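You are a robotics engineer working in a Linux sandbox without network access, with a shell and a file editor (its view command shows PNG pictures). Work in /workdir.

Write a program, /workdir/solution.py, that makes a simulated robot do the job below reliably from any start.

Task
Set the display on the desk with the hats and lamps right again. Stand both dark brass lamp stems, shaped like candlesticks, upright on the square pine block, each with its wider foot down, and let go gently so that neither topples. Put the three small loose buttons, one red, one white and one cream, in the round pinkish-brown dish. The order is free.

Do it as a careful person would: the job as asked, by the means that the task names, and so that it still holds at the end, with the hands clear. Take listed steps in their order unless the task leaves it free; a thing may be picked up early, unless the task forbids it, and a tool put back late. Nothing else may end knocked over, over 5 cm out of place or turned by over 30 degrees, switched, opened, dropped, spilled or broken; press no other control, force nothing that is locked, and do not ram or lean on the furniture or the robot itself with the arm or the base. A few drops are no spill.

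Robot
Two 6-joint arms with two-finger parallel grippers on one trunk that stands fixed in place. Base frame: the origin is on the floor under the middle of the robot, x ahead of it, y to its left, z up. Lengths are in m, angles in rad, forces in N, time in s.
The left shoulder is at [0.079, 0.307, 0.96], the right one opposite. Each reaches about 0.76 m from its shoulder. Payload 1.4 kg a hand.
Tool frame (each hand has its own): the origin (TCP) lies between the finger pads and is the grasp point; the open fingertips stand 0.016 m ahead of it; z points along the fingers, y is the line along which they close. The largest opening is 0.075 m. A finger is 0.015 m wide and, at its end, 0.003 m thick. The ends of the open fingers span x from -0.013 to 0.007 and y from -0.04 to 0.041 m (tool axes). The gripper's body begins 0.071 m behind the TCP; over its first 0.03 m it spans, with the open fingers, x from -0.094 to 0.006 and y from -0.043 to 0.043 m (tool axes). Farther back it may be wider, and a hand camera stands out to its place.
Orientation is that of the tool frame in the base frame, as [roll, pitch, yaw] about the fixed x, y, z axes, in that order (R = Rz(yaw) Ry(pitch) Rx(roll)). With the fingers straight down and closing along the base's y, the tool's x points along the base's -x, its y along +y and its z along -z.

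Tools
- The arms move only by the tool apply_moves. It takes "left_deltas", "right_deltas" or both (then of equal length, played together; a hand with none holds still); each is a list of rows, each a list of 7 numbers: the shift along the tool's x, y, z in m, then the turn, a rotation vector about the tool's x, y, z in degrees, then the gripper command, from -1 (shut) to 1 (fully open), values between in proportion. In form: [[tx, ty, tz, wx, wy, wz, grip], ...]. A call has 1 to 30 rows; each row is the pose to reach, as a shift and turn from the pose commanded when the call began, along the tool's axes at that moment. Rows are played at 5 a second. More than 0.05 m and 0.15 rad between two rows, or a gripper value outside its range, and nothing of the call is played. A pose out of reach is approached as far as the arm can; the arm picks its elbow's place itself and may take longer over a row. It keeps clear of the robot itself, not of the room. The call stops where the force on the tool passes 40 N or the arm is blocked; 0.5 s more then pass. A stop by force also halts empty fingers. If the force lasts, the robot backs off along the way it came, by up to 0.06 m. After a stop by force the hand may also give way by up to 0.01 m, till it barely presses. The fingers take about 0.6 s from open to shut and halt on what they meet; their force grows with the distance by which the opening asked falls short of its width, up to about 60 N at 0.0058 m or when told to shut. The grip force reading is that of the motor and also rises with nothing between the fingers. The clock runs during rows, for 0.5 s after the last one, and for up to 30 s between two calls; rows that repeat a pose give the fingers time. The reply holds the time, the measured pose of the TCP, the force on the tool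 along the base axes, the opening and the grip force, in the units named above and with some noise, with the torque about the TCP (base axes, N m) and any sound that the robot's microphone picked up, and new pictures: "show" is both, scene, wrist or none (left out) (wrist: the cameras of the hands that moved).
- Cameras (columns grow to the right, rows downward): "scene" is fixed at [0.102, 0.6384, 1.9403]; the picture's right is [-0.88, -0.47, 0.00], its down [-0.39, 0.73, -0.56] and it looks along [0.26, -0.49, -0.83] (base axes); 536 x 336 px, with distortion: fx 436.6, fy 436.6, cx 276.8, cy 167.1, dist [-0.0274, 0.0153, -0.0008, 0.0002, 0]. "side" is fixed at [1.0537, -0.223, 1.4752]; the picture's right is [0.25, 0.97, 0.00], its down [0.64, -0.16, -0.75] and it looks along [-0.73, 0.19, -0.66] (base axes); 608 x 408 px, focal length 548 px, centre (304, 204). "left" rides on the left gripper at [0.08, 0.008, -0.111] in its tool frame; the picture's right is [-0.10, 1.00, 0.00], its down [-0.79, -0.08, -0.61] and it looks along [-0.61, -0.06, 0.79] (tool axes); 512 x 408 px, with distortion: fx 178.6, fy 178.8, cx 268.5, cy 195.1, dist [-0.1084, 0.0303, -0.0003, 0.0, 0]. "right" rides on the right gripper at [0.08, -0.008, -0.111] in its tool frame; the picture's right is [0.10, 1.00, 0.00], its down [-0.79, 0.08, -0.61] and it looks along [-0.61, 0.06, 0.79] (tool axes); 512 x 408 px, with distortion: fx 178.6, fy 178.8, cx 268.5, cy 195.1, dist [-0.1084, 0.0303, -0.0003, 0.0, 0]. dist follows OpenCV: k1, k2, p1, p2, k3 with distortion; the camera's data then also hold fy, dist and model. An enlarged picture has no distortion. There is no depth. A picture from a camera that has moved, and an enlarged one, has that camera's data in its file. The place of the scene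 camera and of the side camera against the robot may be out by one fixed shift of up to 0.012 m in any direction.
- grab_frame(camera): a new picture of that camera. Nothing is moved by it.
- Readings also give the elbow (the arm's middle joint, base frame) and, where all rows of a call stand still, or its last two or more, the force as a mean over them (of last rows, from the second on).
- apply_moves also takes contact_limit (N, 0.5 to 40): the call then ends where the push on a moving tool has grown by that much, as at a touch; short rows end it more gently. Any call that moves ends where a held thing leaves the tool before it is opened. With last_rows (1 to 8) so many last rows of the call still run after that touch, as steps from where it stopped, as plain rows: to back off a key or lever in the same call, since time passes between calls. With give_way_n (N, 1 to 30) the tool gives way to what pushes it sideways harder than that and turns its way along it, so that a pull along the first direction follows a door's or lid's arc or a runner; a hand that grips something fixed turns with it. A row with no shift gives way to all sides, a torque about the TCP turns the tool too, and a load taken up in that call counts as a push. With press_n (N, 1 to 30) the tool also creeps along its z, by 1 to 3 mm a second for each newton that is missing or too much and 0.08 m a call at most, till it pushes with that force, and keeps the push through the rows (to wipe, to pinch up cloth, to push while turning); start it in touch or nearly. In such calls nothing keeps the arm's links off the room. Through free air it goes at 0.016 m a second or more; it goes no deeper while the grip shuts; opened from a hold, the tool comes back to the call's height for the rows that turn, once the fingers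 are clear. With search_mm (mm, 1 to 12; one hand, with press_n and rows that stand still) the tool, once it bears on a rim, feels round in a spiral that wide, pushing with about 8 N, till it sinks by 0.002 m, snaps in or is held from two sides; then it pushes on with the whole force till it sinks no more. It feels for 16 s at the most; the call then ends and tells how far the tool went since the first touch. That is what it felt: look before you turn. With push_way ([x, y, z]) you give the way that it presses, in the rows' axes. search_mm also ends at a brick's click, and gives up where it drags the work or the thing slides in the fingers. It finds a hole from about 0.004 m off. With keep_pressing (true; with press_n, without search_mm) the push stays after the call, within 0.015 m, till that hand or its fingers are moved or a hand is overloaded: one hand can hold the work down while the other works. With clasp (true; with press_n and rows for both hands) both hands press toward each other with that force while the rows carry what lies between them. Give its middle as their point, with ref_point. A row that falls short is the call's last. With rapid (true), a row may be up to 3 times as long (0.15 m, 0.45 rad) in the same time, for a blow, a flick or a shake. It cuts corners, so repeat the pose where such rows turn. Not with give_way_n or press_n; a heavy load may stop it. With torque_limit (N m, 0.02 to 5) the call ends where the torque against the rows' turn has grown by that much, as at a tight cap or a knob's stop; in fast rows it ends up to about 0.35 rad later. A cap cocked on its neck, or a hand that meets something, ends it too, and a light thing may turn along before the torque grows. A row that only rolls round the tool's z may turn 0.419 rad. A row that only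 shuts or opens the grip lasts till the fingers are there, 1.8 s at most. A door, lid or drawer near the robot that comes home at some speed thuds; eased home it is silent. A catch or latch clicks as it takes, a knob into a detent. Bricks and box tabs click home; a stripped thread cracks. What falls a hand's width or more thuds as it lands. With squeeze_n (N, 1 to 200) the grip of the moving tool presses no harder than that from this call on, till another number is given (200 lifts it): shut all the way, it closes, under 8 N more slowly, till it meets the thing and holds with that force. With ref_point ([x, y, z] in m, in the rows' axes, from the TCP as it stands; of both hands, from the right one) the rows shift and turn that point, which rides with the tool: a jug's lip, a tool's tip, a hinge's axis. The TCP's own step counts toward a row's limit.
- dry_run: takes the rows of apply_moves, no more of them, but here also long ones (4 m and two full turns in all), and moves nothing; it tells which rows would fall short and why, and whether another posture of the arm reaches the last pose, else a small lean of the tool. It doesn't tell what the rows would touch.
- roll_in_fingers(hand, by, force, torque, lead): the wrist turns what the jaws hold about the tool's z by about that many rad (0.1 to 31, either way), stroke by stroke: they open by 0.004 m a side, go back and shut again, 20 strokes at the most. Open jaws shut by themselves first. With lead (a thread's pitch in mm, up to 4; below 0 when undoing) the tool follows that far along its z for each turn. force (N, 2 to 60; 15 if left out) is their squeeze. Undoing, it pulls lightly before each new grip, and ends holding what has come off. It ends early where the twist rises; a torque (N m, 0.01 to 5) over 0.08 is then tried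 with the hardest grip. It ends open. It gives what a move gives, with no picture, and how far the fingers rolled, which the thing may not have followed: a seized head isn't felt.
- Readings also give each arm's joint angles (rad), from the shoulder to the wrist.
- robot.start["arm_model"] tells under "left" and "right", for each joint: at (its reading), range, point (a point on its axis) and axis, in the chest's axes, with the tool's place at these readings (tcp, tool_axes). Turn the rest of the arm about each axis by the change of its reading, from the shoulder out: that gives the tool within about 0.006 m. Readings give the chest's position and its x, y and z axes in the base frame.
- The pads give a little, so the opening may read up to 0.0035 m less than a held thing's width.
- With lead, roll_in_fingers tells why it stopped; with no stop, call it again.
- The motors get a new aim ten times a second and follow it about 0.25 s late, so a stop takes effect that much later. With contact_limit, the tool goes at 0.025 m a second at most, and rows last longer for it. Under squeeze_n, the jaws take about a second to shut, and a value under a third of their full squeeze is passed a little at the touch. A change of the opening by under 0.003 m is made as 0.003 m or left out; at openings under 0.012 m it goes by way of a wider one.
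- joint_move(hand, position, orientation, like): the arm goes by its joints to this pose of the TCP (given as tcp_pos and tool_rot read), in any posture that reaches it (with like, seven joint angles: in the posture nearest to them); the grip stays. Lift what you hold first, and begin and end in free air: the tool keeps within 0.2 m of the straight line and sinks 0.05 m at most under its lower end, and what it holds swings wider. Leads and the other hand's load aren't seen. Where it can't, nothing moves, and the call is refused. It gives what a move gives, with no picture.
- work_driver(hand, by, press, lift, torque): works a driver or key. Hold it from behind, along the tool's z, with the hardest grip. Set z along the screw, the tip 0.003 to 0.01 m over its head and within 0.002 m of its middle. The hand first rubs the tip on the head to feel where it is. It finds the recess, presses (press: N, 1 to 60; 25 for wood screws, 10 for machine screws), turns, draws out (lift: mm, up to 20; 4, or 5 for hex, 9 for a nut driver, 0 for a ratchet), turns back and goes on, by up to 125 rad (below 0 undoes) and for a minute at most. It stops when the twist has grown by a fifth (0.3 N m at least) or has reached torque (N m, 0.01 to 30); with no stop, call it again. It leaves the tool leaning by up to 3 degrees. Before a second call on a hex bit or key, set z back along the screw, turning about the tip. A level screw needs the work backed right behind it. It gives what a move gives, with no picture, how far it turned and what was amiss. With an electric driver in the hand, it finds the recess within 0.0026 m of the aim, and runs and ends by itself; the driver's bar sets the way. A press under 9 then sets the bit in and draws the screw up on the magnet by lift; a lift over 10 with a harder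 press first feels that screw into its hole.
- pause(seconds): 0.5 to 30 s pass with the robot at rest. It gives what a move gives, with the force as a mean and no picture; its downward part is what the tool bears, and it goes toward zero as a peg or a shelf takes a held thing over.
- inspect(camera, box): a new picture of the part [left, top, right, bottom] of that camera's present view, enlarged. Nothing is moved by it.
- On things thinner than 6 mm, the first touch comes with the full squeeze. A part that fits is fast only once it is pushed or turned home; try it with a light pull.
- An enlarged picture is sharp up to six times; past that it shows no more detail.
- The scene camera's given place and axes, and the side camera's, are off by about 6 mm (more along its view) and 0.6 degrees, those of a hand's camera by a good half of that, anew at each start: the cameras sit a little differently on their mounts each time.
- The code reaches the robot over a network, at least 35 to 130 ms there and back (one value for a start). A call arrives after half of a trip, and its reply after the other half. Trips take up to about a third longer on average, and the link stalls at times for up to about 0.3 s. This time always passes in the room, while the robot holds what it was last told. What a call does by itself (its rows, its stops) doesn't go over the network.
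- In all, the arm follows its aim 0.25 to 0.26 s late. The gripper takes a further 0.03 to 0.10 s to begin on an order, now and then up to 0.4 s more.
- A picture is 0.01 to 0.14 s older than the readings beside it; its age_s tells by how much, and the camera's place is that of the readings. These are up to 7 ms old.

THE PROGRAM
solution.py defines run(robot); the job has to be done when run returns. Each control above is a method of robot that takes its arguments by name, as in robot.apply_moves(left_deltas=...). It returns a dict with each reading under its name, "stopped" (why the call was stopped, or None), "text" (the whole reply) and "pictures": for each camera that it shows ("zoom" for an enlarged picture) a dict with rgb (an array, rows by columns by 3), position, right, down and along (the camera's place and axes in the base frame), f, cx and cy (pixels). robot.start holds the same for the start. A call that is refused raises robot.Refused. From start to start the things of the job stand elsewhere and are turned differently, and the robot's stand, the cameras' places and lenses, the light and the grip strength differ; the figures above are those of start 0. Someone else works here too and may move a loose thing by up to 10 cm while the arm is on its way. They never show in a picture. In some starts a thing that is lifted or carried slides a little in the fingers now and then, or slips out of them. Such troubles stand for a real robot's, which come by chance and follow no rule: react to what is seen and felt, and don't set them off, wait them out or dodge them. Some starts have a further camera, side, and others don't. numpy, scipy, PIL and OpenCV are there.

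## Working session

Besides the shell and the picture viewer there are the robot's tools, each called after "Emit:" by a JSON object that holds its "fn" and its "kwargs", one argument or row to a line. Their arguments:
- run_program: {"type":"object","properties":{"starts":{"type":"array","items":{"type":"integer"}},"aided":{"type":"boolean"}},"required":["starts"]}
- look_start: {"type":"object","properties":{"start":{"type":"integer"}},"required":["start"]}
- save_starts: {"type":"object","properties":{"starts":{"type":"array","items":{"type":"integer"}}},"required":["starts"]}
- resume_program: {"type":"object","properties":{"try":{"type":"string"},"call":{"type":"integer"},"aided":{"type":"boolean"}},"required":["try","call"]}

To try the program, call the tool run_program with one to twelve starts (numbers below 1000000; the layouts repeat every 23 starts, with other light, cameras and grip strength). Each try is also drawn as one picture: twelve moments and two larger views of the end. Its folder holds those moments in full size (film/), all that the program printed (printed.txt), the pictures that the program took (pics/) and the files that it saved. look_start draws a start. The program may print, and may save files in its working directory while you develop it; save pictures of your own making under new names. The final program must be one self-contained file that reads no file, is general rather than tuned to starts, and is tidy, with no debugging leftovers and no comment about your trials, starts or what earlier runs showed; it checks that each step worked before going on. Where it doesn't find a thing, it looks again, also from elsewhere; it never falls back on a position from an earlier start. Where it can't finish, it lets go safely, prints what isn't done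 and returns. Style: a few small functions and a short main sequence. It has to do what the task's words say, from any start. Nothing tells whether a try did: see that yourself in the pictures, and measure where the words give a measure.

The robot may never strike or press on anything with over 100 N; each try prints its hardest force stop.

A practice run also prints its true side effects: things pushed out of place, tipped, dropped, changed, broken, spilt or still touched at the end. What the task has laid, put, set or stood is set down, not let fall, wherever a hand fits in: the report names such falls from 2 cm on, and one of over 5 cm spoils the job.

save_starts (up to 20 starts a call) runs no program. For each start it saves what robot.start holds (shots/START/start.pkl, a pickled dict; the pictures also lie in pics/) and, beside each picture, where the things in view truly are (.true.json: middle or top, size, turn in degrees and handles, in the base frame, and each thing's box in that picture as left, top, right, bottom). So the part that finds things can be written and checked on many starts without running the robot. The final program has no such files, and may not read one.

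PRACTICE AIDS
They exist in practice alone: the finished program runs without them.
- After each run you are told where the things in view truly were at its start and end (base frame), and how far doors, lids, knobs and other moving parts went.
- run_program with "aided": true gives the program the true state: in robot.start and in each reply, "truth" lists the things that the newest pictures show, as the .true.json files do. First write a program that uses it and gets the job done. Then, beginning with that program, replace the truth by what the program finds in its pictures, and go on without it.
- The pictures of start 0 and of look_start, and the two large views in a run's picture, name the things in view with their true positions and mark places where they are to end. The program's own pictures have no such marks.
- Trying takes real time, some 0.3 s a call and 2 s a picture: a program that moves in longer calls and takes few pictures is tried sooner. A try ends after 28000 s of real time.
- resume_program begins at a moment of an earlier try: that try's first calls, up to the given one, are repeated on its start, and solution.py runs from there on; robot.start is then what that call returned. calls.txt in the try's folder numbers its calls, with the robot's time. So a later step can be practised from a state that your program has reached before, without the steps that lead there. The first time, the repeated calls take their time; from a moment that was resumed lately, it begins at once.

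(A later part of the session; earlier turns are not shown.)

Emit:
{"fn": "run_program", "kwargs": {
  "starts": [127,128,129,130,131,132,133,134,135,136,137],
  "aided": false
}}

```text
start 127: the program ran to its end; ended at 475 s after 224 calls; force stops 0; side effects: none; picture: runs/023_start127/film.png
truly, at the start (base frame, m): tarnished brass stem middle [0.581, 0.146, 0.832], turned -80.0 degrees; pine lamp plinth middle [0.421, 0.032, 0.777], turned -135.0 degrees; tarnished brass stem middle [0.395, -0.173, 0.832], turned 4.0 degrees; red button middle [0.427, -0.249, 0.762], turned -126.0 degrees; pin dish middle [0.455, -0.097, 0.772], turned -135.0 degrees; white button middle [0.456, -0.285, 0.762], turned 180.0 degrees; cream button middle [0.54, -0.167, 0.762], turned 166.0 degrees; needle book middle [0.332, -0.092, 0.767], turned -125.0 degrees; candle bulb middle [0.618, -0.038, 1.107], turned -135.0 degrees; tapered stone lamp middle [0.618, -0.038, 0.912], turned -135.0 degrees; black felt cloche middle [0.643, -0.262, 0.835], turned -135.0 degrees; sketch pad middle [0.311, -0.608, 0.959], turned -127.0 degrees; bare shade frame middle [0.705, 0.238, 1.061], turned -135.0 degrees
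truly, at the end (base frame, m): tarnished brass stem middle [0.461, 0.031, 0.867], turned -128.0 degrees; pine lamp plinth middle [0.421, 0.032, 0.777], turned -135.0 degrees; tarnished brass stem middle [0.385, 0.035, 0.867], turned 7.0 degrees; red button middle [0.448, -0.086, 0.766], turned -107.0 degrees; pin dish middle [0.454, -0.097, 0.772], turned -135.0 degrees; white button middle [0.45, -0.111, 0.766], turned 172.0 degrees; cream button middle [0.468, -0.098, 0.766], turned 150.0 degrees; needle book middle [0.332, -0.092, 0.767], turned -125.0 degrees; candle bulb middle [0.618, -0.038, 1.107], turned -135.0 degrees; tapered stone lamp middle [0.618, -0.038, 0.912], turned -135.0 degrees; black felt cloche middle [0.643, -0.262, 0.835], turned -135.0 degrees; sketch pad middle [0.311, -0.608, 0.959], turned -127.0 degrees
truly, parts that move: desk drawer three slides from 0 (shut) to 287 (open) mm: 0 at the start, 0 to 0 on the way, 0 at the end; desk drawer two slides from 0 (shut) to 287 (open) mm: 0 at the start, 0 to 0 on the way, 0 at the end
Looking again: there is no room to take the button

start 128: the program ran to its end; ended at 767 s after 310 calls; force stops 0; side effects: none; picture: runs/023_start128/film.png
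truly, at the start (base frame, m): tarnished brass stem middle [0.624, 0.187, 0.832], turned -19.0 degrees; pine lamp plinth middle [0.491, 0.032, 0.777], turned -135.0 degrees; tarnished brass stem middle [0.462, -0.171, 0.832], turned 113.0 degrees; red button middle [0.537, -0.283, 0.762], turned -118.0 degrees; pin dish middle [0.525, -0.097, 0.772], turned -135.0 degrees; white button middle [0.604, -0.161, 0.762], turned -56.0 degrees; cream button middle [0.509, -0.243, 0.762], turned -43.0 degrees; needle book middle [0.403, -0.092, 0.767], turned -125.0 degrees; sketch pad middle [0.382, -0.608, 0.959], turned -127.0 degrees; black felt cloche middle [0.714, -0.262, 0.835], turned -135.0 degrees; candle bulb middle [0.689, -0.038, 1.107], turned -135.0 degrees; tapered stone lamp middle [0.689, -0.038, 0.912], turned -135.0 degrees
truly, at the end (base frame, m): tarnished brass stem middle [0.456, 0.031, 0.867], turned -49.0 degrees; pine lamp plinth middle [0.491, 0.032, 0.777], turned -135.0 degrees; tarnished brass stem middle [0.531, 0.037, 0.867], turned 136.0 degrees; red button middle [0.52, -0.079, 0.766], turned 161.0 degrees; pin dish middle [0.524, -0.097, 0.772], turned -136.0 degrees; white button middle [0.532, -0.098, 0.766], turned -92.0 degrees; cream button middle [0.521, -0.111, 0.769], turned -5.0 degrees; needle book middle [0.403, -0.092, 0.767], turned -125.0 degrees; sketch pad middle [0.382, -0.608, 0.959], turned -127.0 degrees; black felt cloche middle [0.714, -0.262, 0.835], turned -135.0 degrees; candle bulb middle [0.689, -0.038, 1.107], turned -135.0 degrees; tapered stone lamp middle [0.689, -0.038, 0.912], turned -135.0 degrees
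truly, parts that move: desk drawer three slides from 0 (shut) to 287 (open) mm: 0 at the start, 0 to 0 on the way, 0 at the end; desk drawer two slides from 0 (shut) to 287 (open) mm: 0 at the start, 0 to 0 on the way, 0 at the end
Looking again: the button is not in the fingers
Looking again: the button is not seen where it was
Looking again: the button is not seen where it was

start 129: the program ran to its end; ended at 498 s after 211 calls; force stops 0; side effects: none; picture: runs/023_start129/film.png
truly, at the start (base frame, m): tarnished brass stem middle [0.654, 0.172, 0.832], turned 6.0 degrees; pine lamp plinth middle [0.527, 0.138, 0.777], turned -135.0 degrees; tarnished brass stem middle [0.513, -0.124, 0.832], turned 59.0 degrees; red button middle [0.61, -0.109, 0.762], turned -114.0 degrees; pin dish middle [0.561, 0.009, 0.772], turned -135.0 degrees; white button middle [0.557, -0.151, 0.762], turned 40.0 degrees; cream button middle [0.6, -0.229, 0.762], turned -100.0 degrees; needle book middle [0.438, 0.014, 0.767], turned -125.0 degrees; sketch pad middle [0.417, -0.502, 0.959], turned -127.0 degrees
truly, at the end (base frame, m): tarnished brass stem middle [0.565, 0.136, 0.867], turned 31.0 degrees; pine lamp plinth middle [0.527, 0.138, 0.777], turned -135.0 degrees; tarnished brass stem middle [0.492, 0.136, 0.867], turned 114.0 degrees; red button middle [0.569, 0.006, 0.766], turned -84.0 degrees; pin dish middle [0.56, 0.009, 0.772], turned -135.0 degrees; white button middle [0.554, 0.02, 0.769], turned -51.0 degrees; cream button middle [0.555, -0.001, 0.77], turned -147.0 degrees; needle book middle [0.438, 0.014, 0.767], turned -125.0 degrees; sketch pad middle [0.417, -0.502, 0.959], turned -127.0 degrees
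truly, parts that move: desk drawer three slides from 0 (shut) to 287 (open) mm: 0 at the start, 0 to 0 on the way, 0 at the end

start 130: the program ran to its end; ended at 417 s after 188 calls; force stops 0; side effects: none; picture: runs/023_start130/film.png
truly, at the start (base frame, m): tarnished brass stem middle [0.554, 0.006, 0.832], turned -171.0 degrees; pine lamp plinth middle [0.456, -0.074, 0.777], turned -135.0 degrees; tarnished brass stem middle [0.55, -0.283, 0.832], turned -34.0 degrees; red button middle [0.514, -0.425, 0.762], turned -171.0 degrees; pin dish middle [0.49, -0.203, 0.772], turned -135.0 degrees; white button middle [0.529, -0.336, 0.762], turned -61.0 degrees; cream button middle [0.468, -0.304, 0.762], turned -164.0 degrees; needle book middle [0.368, -0.198, 0.767], turned -125.0 degrees; sketch pad middle [0.347, -0.714, 0.959], turned -127.0 degrees; candle bulb middle [0.653, -0.144, 1.107], turned -135.0 degrees; tapered stone lamp middle [0.653, -0.144, 0.912], turned -135.0 degrees; black felt cloche middle [0.679, -0.368, 0.835], turned -135.0 degrees
truly, at the end (base frame, m): tarnished brass stem middle [0.495, -0.074, 0.867], turned -178.0 degrees; pine lamp plinth middle [0.456, -0.074, 0.777], turned -135.0 degrees; tarnished brass stem middle [0.416, -0.071, 0.867], turned -12.0 degrees; red button middle [0.485, -0.216, 0.766], turned 45.0 degrees; pin dish middle [0.488, -0.204, 0.772], turned -136.0 degrees; white button middle [0.481, -0.192, 0.766], turned -97.0 degrees; cream button middle [0.503, -0.204, 0.766], turned -149.0 degrees; needle book middle [0.368, -0.198, 0.767], turned -125.0 degrees; sketch pad middle [0.347, -0.714, 0.959], turned -127.0 degrees; candle bulb middle [0.653, -0.144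, 1.107], turned -135.0 degrees; tapered stone lamp middle [0.653, -0.144, 0.912], turned -135.0 degrees; black felt cloche middle [0.679, -0.368, 0.835], turned -135.0 degrees
truly, parts that move: desk drawer three slides from 0 (shut) to 287 (open) mm: 0 at the start, 0 to 0 on the way, 0 at the end

start 131: the program ran to its end; ended at 452 s after 209 calls; force stops 0; side effects: none; picture: runs/023_start131/film.png
truly, at the start (base frame, m): tarnished brass stem middle [0.629, 0.098, 0.832], turned -145.0 degrees; pine lamp plinth middle [0.456, -0.003, 0.777], turned -135.0 degrees; tarnished brass stem middle [0.429, -0.204, 0.832], turned -35.0 degrees; red button middle [0.513, -0.281, 0.762], turned 63.0 degrees; pin dish middle [0.49, -0.132, 0.772], turned -135.0 degrees; white button middle [0.514, -0.347, 0.762], turned 169.0 degrees; cream button middle [0.46, -0.265, 0.762], turned -35.0 degrees; needle book middle [0.368, -0.127, 0.767], turned -125.0 degrees; candle bulb middle [0.653, -0.073, 1.107], turned -135.0 degrees; black felt cloche middle [0.679, -0.297, 0.835], turned -135.0 degrees; tapered stone lamp middle [0.653, -0.073, 0.912], turned -135.0 degrees; sketch pad middle [0.347, -0.643, 0.959], turned -127.0 degrees
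truly, at the end (base frame, m): tarnished brass stem middle [0.496, -0.005, 0.867], turned 168.0 degrees; pine lamp plinth middle [0.456, -0.003, 0.777], turned -135.0 degrees; tarnished brass stem middle [0.42, -0.001, 0.867], turned -25.0 degrees; red button middle [0.502, -0.13, 0.766], turned 102.0 degrees; pin dish middle [0.489, -0.132, 0.772], turned -134.0 degrees; white button middle [0.487, -0.147, 0.766], turned 50.0 degrees; cream button middle [0.483, -0.118, 0.766], turned -28.0 degrees; needle book middle [0.368, -0.127, 0.767], turned -125.0 degrees; candle bulb middle [0.653, -0.073, 1.107], turned -135.0 degrees; black felt cloche middle [0.679, -0.297, 0.835], turned -135.0 degrees; sketch pad middle [0.347, -0.643, 0.959], turned -127.0 degrees; tapered stone lamp middle [0.653, -0.073, 0.912], turned -135.0 degrees
truly, parts that move: desk drawer three slides from 0 (shut) to 287 (open) mm: 0 at the start, 0 to 0 on the way, 0 at the end
Looking again: there is no room to take the button

start 132: the program ran to its end; ended at 391 s after 193 calls; force stops 0; side effects: none; picture: runs/023_start132/film.png
truly, at the start (base frame, m): tarnished brass stem middle [0.519, 0.106, 0.832], turned -175.0 degrees; pine lamp plinth middle [0.456, -0.003, 0.777], turned -135.0 degrees; tarnished brass stem middle [0.417, -0.236, 0.832], turned -65.0 degrees; red button middle [0.489, -0.24, 0.762], turned -65.0 degrees; pin dish middle [0.49, -0.132, 0.772], turned -135.0 degrees; white button middle [0.596, -0.193, 0.762], turned 7.0 degrees; cream button middle [0.54, -0.343, 0.762], turned 10.0 degrees; needle book middle [0.368, -0.127, 0.767], turned -125.0 degrees; sketch pad middle [0.347, -0.643, 0.959], turned -127.0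 degrees; black felt cloche middle [0.679, -0.297, 0.835], turned -135.0 degrees; candle bulb middle [0.653, -0.073, 1.107], turned -135.0 degrees; tapered stone lamp middle [0.653, -0.073, 0.912], turned -135.0 degrees
truly, at the end (base frame, m): tarnished brass stem middle [0.494, -0.002, 0.867], turned 173.0 degrees; pine lamp plinth middle [0.456, -0.003, 0.777], turned -135.0 degrees; tarnished brass stem middle [0.422, -0.001, 0.867], turned -50.0 degrees; red button middle [0.498, -0.134, 0.766], turned -35.0 degrees; pin dish middle [0.49, -0.132, 0.772], turned -135.0 degrees; white button middle [0.486, -0.119, 0.769], turned 24.0 degrees; cream button middle [0.484, -0.142, 0.77], turned -51.0 degrees; needle book middle [0.368, -0.127, 0.767], turned -125.0 degrees; sketch pad middle [0.347, -0.643, 0.959], turned -127.0 degrees; black felt cloche middle [0.679, -0.297, 0.835], turned -135.0 degrees; candle bulb middle [0.653, -0.073, 1.107], turned -135.0 degrees; tapered stone lamp middle [0.653, -0.073, 0.912], turned -135.0 degrees
truly, parts that move: desk drawer three slides from 0 (shut) to 287 (open) mm: 0 at the start, 0 to 0 on the way, 0 at the end

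start 133: the program ran to its end; ended at 405 s after 194 calls; force stops 0; side effects: none; picture: runs/023_start133/film.png
truly, at the start (base frame, m): tarnished brass stem middle [0.609, 0.095, 0.832], turned -164.0 degrees; pine lamp plinth middle [0.456, -0.004, 0.777], turned -135.0 degrees; tarnished brass stem middle [0.46, -0.243, 0.832], turned -108.0 degrees; red button middle [0.516, -0.216, 0.762], turned -145.0 degrees; pin dish middle [0.49, -0.132, 0.772], turned -135.0 degrees; white button middle [0.503, -0.285, 0.762], turned -137.0 degrees; cream button middle [0.511, -0.354, 0.762], turned 18.0 degrees; needle book middle [0.368, -0.127, 0.767], turned -125.0 degrees; sketch pad middle [0.346, -0.643, 0.959], turned -127.0 degrees; black felt cloche middle [0.679, -0.297, 0.835], turned -135.0 degrees; candle bulb middle [0.653, -0.074, 1.107], turned -135.0 degrees; tapered stone lamp middle [0.653, -0.074, 0.912], turned -135.0 degrees
truly, at the end (base frame, m): tarnished brass stem middle [0.496, -0.004, 0.867], turned 171.0 degrees; pine lamp plinth middle [0.456, -0.004, 0.777], turned -135.0 degrees; tarnished brass stem middle [0.42, -0.001, 0.867], turned -43.0 degrees; red button middle [0.502, -0.135, 0.766], turned -46.0 degrees; pin dish middle [0.486, -0.133, 0.772], turned -134.0 degrees; white button middle [0.481, -0.121, 0.766], turned -52.0 degrees; cream button middle [0.484, -0.147, 0.766], turned -108.0 degrees; needle book middle [0.368, -0.127, 0.767], turned -125.0 degrees; sketch pad middle [0.346, -0.643, 0.959], turned -127.0 degrees; black felt cloche middle [0.679, -0.297, 0.835], turned -135.0 degrees; candle bulb middle [0.653, -0.074, 1.107], turned -135.0 degrees; tapered stone lamp middle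 [0.653, -0.074, 0.912], turned -135.0 degrees
truly, parts that move: desk drawer three slides from 0 (shut) to 287 (open) mm: 0 at the start, 0 to 0 on the way, 0 at the end

start 134: the program ran to its end; ended at 1659 s after 648 calls; force stops 0; side effects: none; picture: runs/023_start134/film.png
truly, at the start (base frame, m): tarnished brass stem middle [0.679, 0.211, 0.832], turned -154.0 degrees; pine lamp plinth middle [0.527, 0.067, 0.777], turned -135.0 degrees; tarnished brass stem middle [0.489, -0.132, 0.832], turned -131.0 degrees; red button middle [0.642, -0.095, 0.762], turned 65.0 degrees; pin dish middle [0.561, -0.061, 0.772], turned -135.0 degrees; white button middle [0.545, -0.163, 0.762], turned -34.0 degrees; cream button middle [0.568, -0.262, 0.762], turned 33.0 degrees; needle book middle [0.438, -0.056, 0.767], turned -125.0 degrees; sketch pad middle [0.417, -0.573, 0.959], turned -127.0 degrees
truly, at the end (base frame, m): tarnished brass stem middle [0.493, 0.066, 0.867], turned 177.0 degrees; pine lamp plinth middle [0.527, 0.067, 0.777], turned -135.0 degrees; tarnished brass stem middle [0.565, 0.069, 0.867], turned -117.0 degrees; red button middle [0.643, -0.029, 0.762], turned 68.0 degrees; pin dish middle [0.561, -0.061, 0.772], turned -135.0 degrees; white button middle [0.553, -0.055, 0.766], turned 28.0 degrees; cream button middle [0.576, -0.062, 0.766], turned -81.0 degrees; needle book middle [0.438, -0.056, 0.767], turned -125.0 degrees; sketch pad middle [0.417, -0.573, 0.959], turned -127.0 degrees
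truly, parts that move: desk drawer three slides from 0 (shut) to 287 (open) mm: 0 at the start, 0 to 0 on the way, 0 at the end; desk drawer two slides from 0 (shut) to 287 (open) mm: 0 at the start, 0 to 0 on the way, 0 at the end
Looking again: the button is not seen where it was
Looking again: the button is not seen where it was
Looking again: the button is not seen where it was
Looking again: the button is not seen where it was
Looking again: the button is not seen where it was
Looking again: the place is out of the right hand's reach
Looking again: the button is not seen where it was
Looking again: the button is not seen where it was
Looking again: the button is not seen where it was
Looking again: the button is not seen where it was
Looking again: the button is not seen where it was
Looking again: the button is not seen where it was
Looking again: there is no room to take the button
Looking again: the button is not seen where it was
Not done: only 2 of 3 buttons are in place at the dish

start 135: the program ran to its end; ended at 561 s after 236 calls; force stops 0; side effects: none; picture: runs/023_start135/film.png
truly, at the start (base frame, m): tarnished brass stem middle [0.571, 0.139, 0.832], turned 134.0 degrees; pine lamp plinth middle [0.456, -0.003, 0.777], turned -135.0 degrees; tarnished brass stem middle [0.429, -0.242, 0.832], turned 83.0 degrees; red button middle [0.57, -0.167, 0.762], turned -172.0 degrees; pin dish middle [0.49, -0.132, 0.772], turned -135.0 degrees; white button middle [0.538, -0.353, 0.762], turned 166.0 degrees; cream button middle [0.502, -0.297, 0.762], turned -137.0 degrees; needle book middle [0.368, -0.127, 0.767], turned -125.0 degrees; candle bulb middle [0.653, -0.073, 1.107], turned -135.0 degrees; tapered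 stone lamp middle [0.653, -0.073, 0.912], turned -135.0 degrees; black felt cloche middle [0.679, -0.297, 0.835], turned -135.0 degrees; sketch pad middle [0.347, -0.643, 0.959], turned -127.0 degrees
truly, at the end (base frame, m): tarnished brass stem middle [0.496, -0.005, 0.867], turned 114.0 degrees; pine lamp plinth middle [0.456, -0.003, 0.777], turned -135.0 degrees; tarnished brass stem middle [0.418, 0.001, 0.867], turned 133.0 degrees; red button middle [0.5, -0.134, 0.766], turned 134.0 degrees; pin dish middle [0.49, -0.132, 0.772], turned -135.0 degrees; white button middle [0.486, -0.143, 0.77], turned 36.0 degrees; cream button middle [0.485, -0.12, 0.769], turned 153.0 degrees; needle book middle [0.368, -0.127, 0.767], turned -125.0 degrees; candle bulb middle [0.653, -0.073, 1.107], turned -135.0 degrees; tapered stone lamp middle [0.653, -0.073, 0.912], turned -135.0 degrees; black felt cloche middle [0.679, -0.297, 0.835], turned -135.0 degrees; sketch pad middle [0.347, -0.643, 0.959], turned -127.0 degrees
truly, parts that move: desk drawer three slides from 0 (shut) to 287 (open) mm: 0 at the start, 0 to 0 on the way, 0 at the end
Looking again: the button is not seen where it was

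start 136: the program ran to its end; ended at 371 s after 197 calls; force stops 0; side effects: none; picture: runs/023_start136/film.png
truly, at the start (base frame, m): tarnished brass stem middle [0.595, 0.151, 0.832], turned 92.0 degrees; pine lamp plinth middle [0.514, 0.056, 0.777], turned 54.0 degrees; tarnished brass stem middle [0.416, -0.245, 0.832], turned -127.0 degrees; red button middle [0.544, -0.239, 0.762], turned 170.0 degrees; pin dish middle [0.49, -0.132, 0.772], turned -135.0 degrees; white button middle [0.58, -0.212, 0.762], turned -153.0 degrees; cream button middle [0.472, -0.272, 0.762], turned 17.0 degrees; needle book middle [0.368, -0.127, 0.767], turned -125.0 degrees; candle bulb middle [0.653, -0.074, 1.107], turned -135.0 degrees; tapered stone lamp middle [0.653, -0.074, 0.912], turned -135.0 degrees; black felt cloche middle [0.679, -0.297, 0.835], turned -135.0 degrees; sketch pad middle [0.346, -0.643, 0.959], turned -127.0 degrees
truly, at the end (base frame, m): tarnished brass stem middle [0.553, 0.061, 0.867], turned 64.0 degrees; pine lamp plinth middle [0.514, 0.056, 0.777], turned 54.0 degrees; tarnished brass stem middle [0.475, 0.052, 0.867], turned -81.0 degrees; red button middle [0.485, -0.121, 0.766], turned -171.0 degrees; pin dish middle [0.49, -0.132, 0.772], turned -135.0 degrees; white button middle [0.506, -0.131, 0.766], turned -105.0 degrees; cream button middle [0.483, -0.144, 0.766], turned 29.0 degrees; needle book middle [0.368, -0.127, 0.767], turned -125.0 degrees; candle bulb middle [0.653, -0.074, 1.107], turned -135.0 degrees; tapered stone lamp middle [0.653, -0.074, 0.912], turned -135.0 degrees; black felt cloche middle [0.679, -0.297, 0.835], turned -135.0 degrees; sketch pad middle [0.346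, -0.643, 0.959], turned -127.0 degrees
truly, parts that move: desk drawer three slides from 0 (shut) to 287 (open) mm: 0 at the start, 0 to 0 on the way, 0 at the end; desk drawer two slides from 0 (shut) to 287 (open) mm: 0 at the start, 0 to 0 on the way, 0 at the end

start 137: the program ran to its end; ended at 544 s after 220 calls; force stops 0; side effects: none; picture: runs/023_start137/film.png
truly, at the start (base frame, m): tarnished brass stem middle [0.563, 0.19, 0.832], turned 122.0 degrees; pine lamp plinth middle [0.456, 0.067, 0.777], turned -135.0 degrees; tarnished brass stem middle [0.443, -0.163, 0.832], turned 147.0 degrees; red button middle [0.52, -0.143, 0.762], turned -112.0 degrees; pin dish middle [0.49, -0.061, 0.772], turned -135.0 degrees; white button middle [0.465, -0.229, 0.762], turned -55.0 degrees; cream button middle [0.542, -0.27, 0.762], turned -153.0 degrees; needle book middle [0.368, -0.056, 0.767], turned -125.0 degrees; sketch pad middle [0.347, -0.573, 0.959], turned -127.0 degrees; black felt cloche middle [0.679, -0.226, 0.835], turned -135.0 degrees; candle bulb middle [0.653, -0.003, 1.107], turned -135.0 degrees; tapered stone lamp middle [0.653, -0.003, 0.912], turned -135.0 degrees
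truly, at the end (base frame, m): tarnished brass stem middle [0.495, 0.066, 0.867], turned 110.0 degrees; pine lamp plinth middle [0.456, 0.067, 0.777], turned -135.0 degrees; tarnished brass stem middle [0.418, 0.069, 0.867], turned 163.0 degrees; red button middle [0.502, -0.06, 0.766], turned -10.0 degrees; pin dish middle [0.49, -0.061, 0.772], turned -135.0 degrees; white button middle [0.485, -0.049, 0.769], turned -118.0 degrees; cream button middle [0.483, -0.073, 0.766], turned 139.0 degrees; needle book middle [0.368, -0.056, 0.767], turned -125.0 degrees; sketch pad middle [0.347, -0.573, 0.959], turned -127.0 degrees; black felt cloche middle [0.679, -0.226, 0.835], turned -135.0 degrees; candle bulb middle [0.653, -0.003, 1.107], turned -135.0 degrees; tapered stone lamp middle [0.653, -0.003, 0.912], turned -135.0 degrees
truly, parts that move: desk drawer three slides from 0 (shut) to 287 (open) mm: 0 at the start, 0 to 0 on the way, 0 at the end
Looking again: the button is not seen where it was
```

View /workdir/pics/m.png

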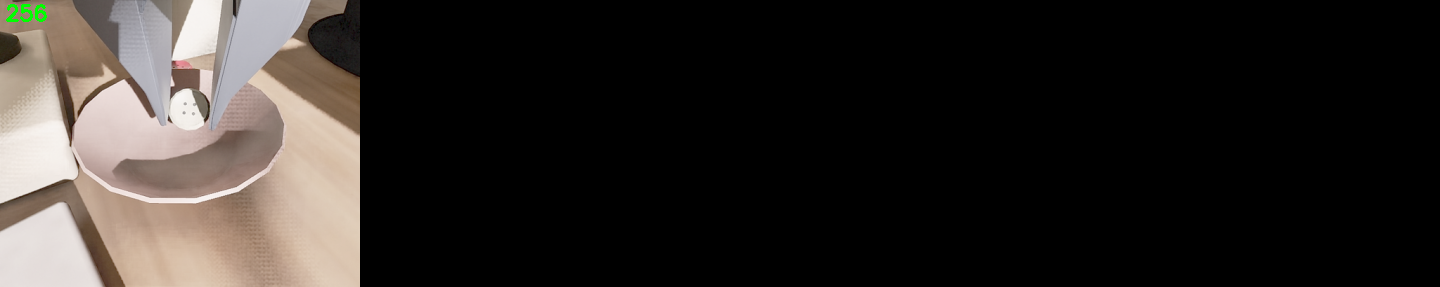

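```bash
cd /workdir && cmp solution.py solution_v8.txt && echo same && wc -l solution.py && cat runs/023_start134/printed.txt | head -50; ls runs/023_start134; ls runs/023_start134/pics | wc -l
```

```text
same
1035 solution.py
Looking again: the button is not seen where it was
Looking again: the button is not seen where it was
Looking again: the button is not seen where it was
Looking again: the button is not seen where it was
Looking again: the button is not seen where it was
Looking again: the place is out of the right hand's reach
Looking again: the button is not seen where it was
Looking again: the button is not seen where it was
Looking again: the button is not seen where it was
Looking again: the button is not seen where it was
Looking again: the button is not seen where it was
Looking again: the button is not seen where it was
Looking again: there is no room to take the button
Looking again: the button is not seen where it was
Not done: only 2 of 3 buttons are in place at the dish
calls.txt
film
film.png
pics
printed.txt
solution.py
590
```

```bash
cd /workdir && cat src/a_arm.py src/b_cal.py
```

```text
"""Stand both lamp stems on the pine block and put the three buttons in the dish.

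The hand cameras survey the desk. Their pictures calibrate the soft arms, place the things by their
outlines and map all else as obstacles. Each thing is then taken and set down with a look or a feel
after every step, and the desk is surveyed again until everything is in its place.
"""
import contextlib
import functools
import itertools
from dataclasses import dataclass

import cv2
import numpy as np
from scipy import ndimage
from scipy.optimize import least_squares
from scipy.signal import fftconvolve
from scipy.spatial import ConvexHull, KDTree
from scipy.spatial.transform import Rotation

UP = np.array([0.0, 0.0, 1.0])
DESK = 0.76  # the height of its top
OPEN = 0.075  # the fingers' widest opening
ELBOW = 3  # its place among the joint angles
STRETCHED = 0.35  # the least elbow angle that is used
# Likely sizes of an arm's errors: joint offsets, joint sags, base shift and turn, camera shift and turn.
ERROR_SIZES = np.repeat([0.05, 0.02, 0.007, 0.01, 0.003, 0.005], [7, 7, 3, 3, 3, 3])


# ---------------------------------------------------------------- geometry

def pose(position=(0, 0, 0), turn=(0, 0, 0)):
    """A 4x4 pose from a position and a rotation matrix or vector."""
    out = np.eye(4)
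    out[:3, :3] = turn if np.ndim(turn) == 2 else cv2.Rodrigues(np.array(turn, float))[0]
    out[:3, 3] = position
    return out


def placed(frames, points):
    """Points as carried by a pose, or by each of many poses."""
    return np.insert(points, 3, 1, axis=-1) @ frames[..., :3, :].swapaxes(-1, -2)


def unit(vectors):
    return vectors / (np.linalg.norm(vectors, axis=-1, keepdims=True) + 1e-12)


def gap(start, end):
    """The shift and the rotation vector from one pose to another, in base axes."""
    turn = Rotation.from_matrix(end[..., :3, :3] @ start[..., :3, :3].swapaxes(-1, -2))
    return end[..., :3, 3] - start[..., :3, 3], turn.as_rotvec()


def distance(start, end):
    return np.linalg.norm(end[..., :3, 3] - start[..., :3, 3], axis=-1)


def spins(step):
    """Turns about the vertical, all the way round in steps of so many degrees."""
    return np.array([pose(turn=angle * UP) for angle in np.radians(np.arange(0, 360, step))])


def hand_pose(position, heading, tilt, roll=0):
    """Fingers down, then swung forward by tilt toward heading (degrees)."""
    turn = Rotation.from_euler("ZYZ", [heading, 180 - tilt, roll], degrees=True)
    return pose(position, turn.as_matrix())


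def offset(tool, up=0, back=0):
    """A hand's pose, raised and drawn back along its fingers."""
    return pose(up * UP) @ tool @ pose([0, 0, -back])


def hand_parts(opening):
    """Corners of the hand's convex parts in the tool frame: fingers, body, barrel, stalk, camera."""
    def box(*spans):
        return np.array(list(itertools.product(*spans)))
    finger = np.vstack([box((-0.01, 0.007), (0, 0.004), [0.016]),
                        box((-0.09, 0.007), (0, 0.026), (-0.058, -0.075))]) + [0, opening / 2, 0]
    return [finger, finger * [1, -1, 1], box((-0.094, 0.007), (-0.045, 0.045), (-0.071, -0.095)),
            box((-0.076, -0.014), (-0.03, 0.03), (-0.09, -0.17)),
            box((-0.014, 0.08), (-0.012, 0.012), (-0.118, -0.132)),
            placed(pose([0.08, 0, -0.111], [0, -0.66, 0]), box((-0.012, 0.012), (-0.019, 0.019), (-0.024, 0)))]


def skin(pieces, step=0.004):
    """Points spread over the corners, edges and faces of convex pieces."""
    weights = sorted(((a, b, 24 - a - b) for a in range(25) for b in range(25 - a)), key=np.count_nonzero)
    faces = np.vstack([piece[ConvexHull(piece).simplices] for piece in pieces])
    points = np.einsum("wc,fcx->wfx", weights, faces).reshape(-1, 3) / 24
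    return points[np.unique(np.round(points / step), axis=0, return_index=True)[1]]


@functools.cache
def hand_skin(opening):
    return skin(hand_parts(opening), 0.012)


# ---------------------------------------------------------------- arms and cameras

class Setback(Exception):
    """A step did not go as planned."""


class Arm:
    """One arm. Its joint angles are as read; its poses are true ones, by the calibration."""

    def __init__(self, robot, side):
        self.robot, self.side, self.reply = robot, side, robot.start
        model = robot.start["arm_model"][side]
        chest = pose(robot.start["chest position"], np.transpose(robot.start["chest axes"]))
        self.axes = unit(np.array(model["axis"]) @ chest[:3, :3].T)
        self.pivots = placed(chest, model["point"])
        self.twists = np.zeros((7, 4, 4))
        self.twists[:, :3, :3] = np.cross(np.eye(3), self.axes[:, None])
        self.twists[:, :3, 3] = np.cross(self.pivots, self.axes)
        self.rest = np.array(model["at"])
        self.home = chest @ pose(model["tcp"], Rotation.from_matrix(model["tool_axes"]).inv().as_matrix())
        self.limits = np.transpose(model["range"]) + np.outer([0.06, -0.06], self.axes.any(axis=1))
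        self.limits[0, ELBOW] = STRETCHED
        self.set_errors(np.zeros(len(ERROR_SIZES)))
        self.opening = OPEN
        self.load = None  # the thing in the fingers; its frame is then relative to the tool
        self.origin = None  # where the load was taken from

    def set_errors(self, errors):
        self.errors = errors
        self.offsets, self.sags = errors[:7], errors[7:14]
        self.base, self.mount = (pose(*part) for part in errors[14:].reshape(2, 2, 3))

    @property
    def joints(self):
        return np.array(self.reply[f"{self.side}_joint angles"])

    @property
    def width(self):
        return self.reply[f"{self.side}_grip_width"]

    @property
    def tool(self):
        return self.posture(self.joints)[0]

    def chain(self, joints, base=np.eye(4)):
        """The tool's pose and each joint's axis and pivot, for a faultless arm."""
        angles = (joints - self.rest)[..., None, None]
        steps = np.eye(4) + np.sin(angles) * self.twists + (1 - np.cos(angles)) * (self.twists @ self.twists)
        links = np.stack([*itertools.accumulate(steps.swapaxes(0, -3), np.matmul, initial=base)][1:], axis=-3)
        axes, pivots = ((links[..., :3, :3] * own[:, None]).sum(axis=-1) for own in (self.axes, self.pivots))
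        return links[..., -1, :, :] @ self.home, axes, pivots + links[..., :3, 3]

    def posture(self, joints):
        """The same for this arm, with its offsets and its sag under the hand's weight."""
        tool, axes, pivots = self.chain(joints)
        levers = np.cross(axes, placed(tool, [[-0.044, 0, -0.12]]) - pivots)[..., 2]
        return self.chain(joints + self.offsets - self.sags * levers, self.base)

    def links(self, joints):
        """Points along the middle of the upper arm, the forearm, the wrist and the wrist's motor."""
        _, axes, pivots = self.posture(joints)
        pivots[..., 5, :] += 0.027 * axes[..., 5, :] * np.sign(self.axes[5] @ (self.pivots[5] - self.pivots[4]))
        return np.linspace(pivots[..., [1, 3, 4, 4], :], pivots[..., [3, 4, 6, 5], :], 9)

    def outward(self, frames):
        """The level direction from the shoulder to each pose."""
        return unit((frames[..., :3, 3] - self.pivots[0]) * [1, 1, 0])

    def carried(self):
        """The load as it is in the room."""
        return Thing(self.load.kind, self.tool @ self.load.frame)

    def body(self, opening=None):
        """Points on the hand and its load, in the tool frame."""
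        hand = hand_skin(round(opening or self.width, 3))
        return np.vstack([hand, self.load.points]) if self.load else hand

    def solve(self, targets, joints):
        """Joint angles for the poses, starting from the given ones, and which poses they reach."""
        for _ in range(25):
            tool, axes, pivots = self.posture(joints)
            miss = np.hstack(gap(tool, targets))
            rates = np.concatenate([np.cross(axes, tool[..., None, :3, 3] - pivots), axes], axis=-1)
            step = rates @ np.linalg.solve(rates.swapaxes(-1, -2) @ rates + 1e-3 * np.eye(6), miss[..., None])
            joints = np.clip(joints + step[..., 0].clip(-0.4, 0.4), *self.limits)
        return joints, np.abs(miss).max(axis=-1) < 5e-4

    def aim(self, target):
        """Joint angles for one pose."""
        joints, reached = self.solve(np.array([target, target]), np.array([self.joints, self.rest]))
        if not reached.any():
            raise Setback(f"the place is out of the {self.side} hand's reach")
        return joints[reached.argmax()]

    def play(self, rows, openings=(), **options):
        """Play rows of shifts and turns, the first of them with these openings. Any stop is a setback."""
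        openings = np.append(openings, [self.opening] * (len(rows) - len(openings)))
        options[f"{self.side}_deltas"] = np.column_stack([rows, (2 * openings / OPEN - 1).clip(-1, 1)]).tolist()
        try:
            self.reply = self.robot.apply_moves(**options)
        except self.robot.Refused as refusal:
            raise Setback(refusal) from refusal
        if self.reply["stopped"]:
            raise Setback(self.reply["stopped"])

    def follow(self, path, **options):
        """Move through a list of joint angles, five a second."""
        for part in np.array_split(path, 1 + len(path) // 29):
            aims = np.linalg.inv(self.chain(self.joints)[0]) @ self.chain(np.vstack([part, part[-1]]))[0]
            shifts, turns = gap(np.eye(4), aims)
            self.play(np.hstack([shifts, np.degrees(turns)]), **options)
            if distance(self.tool, self.posture(part[-1])[0]) > 0.065:
                raise Setback(f"the {self.side} hand falls short")

    def path(self, stops, pace=0.02):
        """Joint angles from here through the stops, so close that the hand moves by pace at most."""
        path = [self.joints]
        for stop in stops:
            tools = self.chain(np.linspace(path[-1], stop, 7))[0]
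            shift, turn = np.linalg.norm(gap(tools[:-1], tools[1:]), axis=2).max(axis=1)
            bend = abs(np.log(stop[ELBOW] / path[-1][ELBOW]))  # counts most where the arm is stretched
            path += list(np.linspace(path[-1], stop, 2 + int(max(6 * shift, 1.5 * turn, 0.5 * bend) / pace))[1:])
        return np.array(path[1:])

    def reach(self, target, tolerance=0.002):
        """Ease up to a pose nearby, making up for what the soft joints fall short by."""
        goal, misses = self.aim(target), [np.inf, np.inf]
        while tolerance < (miss := distance(self.tool, self.posture(goal)[0])) < 0.8 * misses[-2]:
            misses.append(miss)
            share = 0.7 if miss > 0.012 else 1
            self.follow(self.path([self.joints + share * (goal - self.joints)], pace=0.012))
        if miss > tolerance + 0.006:
            raise Setback(f"the {self.side} hand is held up")

    def grip(self, opening, rows=1, **options):
        """Open or shut the fingers, over so many rows."""
        steps, self.opening = np.linspace(self.width, opening, rows + 1)[1:], opening
        self.play(np.zeros((rows + 2, 6)), steps, **options)

    def look(self, points=None):
        """A picture from the hand: the whole view, or enlarged to these points in the room."""
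        if points is None:
            return View(self, self.robot.grab_frame(camera=self.side)["pictures"][self.side])
        whole = View(self, self.robot.start["pictures"][self.side])
        spots = whole.pixels(placed(self.correction(self.joints) @ self.home @ np.linalg.inv(self.tool), points))
        size = np.array(whole.rgb.shape[1::-1])
        half = size * np.clip(0.8 * (np.ptp(spots, axis=0) / size).max(), 0.1, 0.35)
        middle = np.clip((spots.min(axis=0) + spots.max(axis=0)) / 2, half, size - half)
        box = [int(edge) for edge in (*(middle - half), *(middle + half))]
        return View(self, self.robot.inspect(camera=self.side, box=box)["pictures"]["zoom"])

    def correction(self, joints):
        """What turns a pose read at these joint angles into the true one."""
        return self.posture(joints)[0] @ np.linalg.inv(self.chain(joints)[0])


class View:
    """A hand camera's picture, with the lens and the posture it was taken in."""

    def __init__(self, arm, picture):
        self.arm, self.joints, self.rgb = arm, arm.joints, picture["rgb"]
        self.given = pose(picture["position"], np.transpose([picture[k] for k in ("right", "down", "along")]))
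        self.lens = np.array([[picture["f"], 0, picture["cx"] - 0.5],
                              [0, picture.get("fy", picture["f"]), picture["cy"] - 0.5], [0, 0, 1]])
        self.distortion = np.array(picture.get("dist", np.zeros(5)), float)
        self.locate()
        self.free = np.ones(self.rgb.shape[:2], np.uint8)
        for part in hand_parts(arm.width)[:4]:
            self.hide(placed(arm.tool, part))

    def locate(self):
        """Place the camera by the arm's present calibration."""
        self.camera = self.arm.correction(self.joints) @ self.given @ self.arm.mount

    def hide(self, points):
        """Leave out the part of the picture that a thing with these points covers."""
        hull = cv2.convexHull(self.pixels(points).astype(np.int32))
        cv2.fillConvexPoly(self.free, hull, 0)
        cv2.polylines(self.free, [hull], True, 0, thickness=int(self.lens[0, 0] / 25))

    def pixels(self, points):
        local = placed(np.linalg.inv(self.camera), points)
        flat = local[..., :2] / np.maximum(local[..., 2:], np.linalg.norm(local[..., :2], axis=-1, keepdims=True) / 3)
        square = (flat ** 2).sum(axis=-1, keepdims=True)
        k1, k2, p1, p2, _ = self.distortion
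        flat = flat * (1 + k1 * square + k2 * square ** 2 + 2 * flat @ [[p2], [p1]]) + square * [p2, p1]
        return flat * np.diag(self.lens)[:2] + self.lens[:2, 2]

    def rays(self, pixels):
        flat = cv2.undistortPointsIter(np.reshape(pixels, (-1, 1, 2)).astype(float), self.lens,
                                       self.distortion, None, None, (cv2.TERM_CRITERIA_COUNT, 40, 0))
        return unit(np.insert(flat[:, 0], 2, 1, axis=1))

    def colours(self, points):
        """The colours seen at a 2-D array of points, and where these are in plain view."""
        spots = self.pixels(points).astype(np.float32)
        return (cv2.remap(self.rgb.astype(np.float32), spots, None, cv2.INTER_LINEAR, None, cv2.BORDER_REPLICATE),
                cv2.remap(self.free, spots, None, cv2.INTER_NEAREST) > 0)


def landmarks(view):
    """The rays to a picture's distinct spots, in the camera's axes, and what each spot looks like."""
    grey = np.sqrt(cv2.cvtColor(view.rgb, cv2.COLOR_RGB2GRAY) * 255.0).astype(np.uint8)
    finder = cv2.SIFT_create(contrastThreshold=0.02, enable_precise_upscale=True)
    spots, looks = finder.detectAndCompute(grey, view.free)
    return view.rays([spot.pt for spot in spots]), np.sqrt(looks / looks.sum(axis=1, keepdims=True))


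def calibrate(arms, views):
    """Fit the joints' and camera mounts' errors so that rays to the same landmark meet."""
    marks, pairs = [landmarks(view) for view in views], []
    for i, j in itertools.combinations(range(len(views)), 2):
        found = [(i, j, marks[i][0][best.queryIdx], marks[j][0][best.trainIdx])
                 for best, second in cv2.BFMatcher().knnMatch(marks[i][1], marks[j][1], k=2)
                 if best.distance < 0.7 * second.distance]
        if len(found) >= 10 and np.linalg.norm(gap(views[i].camera, views[j].camera)[0]) > 0.03:
            pairs += found
    first, second, first_ray, second_ray = (np.array(column) for column in zip(*pairs))
    spread = np.tile(ERROR_SIZES, len(arms))

    def adopt(errors):
        for arm, own in zip(arms, np.split(errors * spread, len(arms))):
            arm.set_errors(own)
        for view in views:
            view.locate()

    def misses(errors, tolerance):
        adopt(errors)
        cameras = np.array([view.camera for view in views])
        one = np.einsum("nij,nj->ni", cameras[first, :3, :3], first_ray)
        other = np.einsum("nij,nj->ni", cameras[second, :3, :3], second_ray)
        base = unit(cameras[second, :3, 3] - cameras[first, :3, 3])
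        normals = np.cross(base, [one, other])
        miss = (normals[0] * other).sum(axis=1) / np.sqrt((normals ** 2).sum(axis=(0, 2))) / tolerance
        return np.concatenate([np.sign(miss) * np.sqrt(np.log1p(miss ** 2)), errors])

    errors = np.zeros(len(spread))
    for tolerance in (0.03, 0.008, 0.003):
        errors = least_squares(misses, errors, args=(tolerance,), max_nfev=12, ftol=1e-5).x
    adopt(errors)
```

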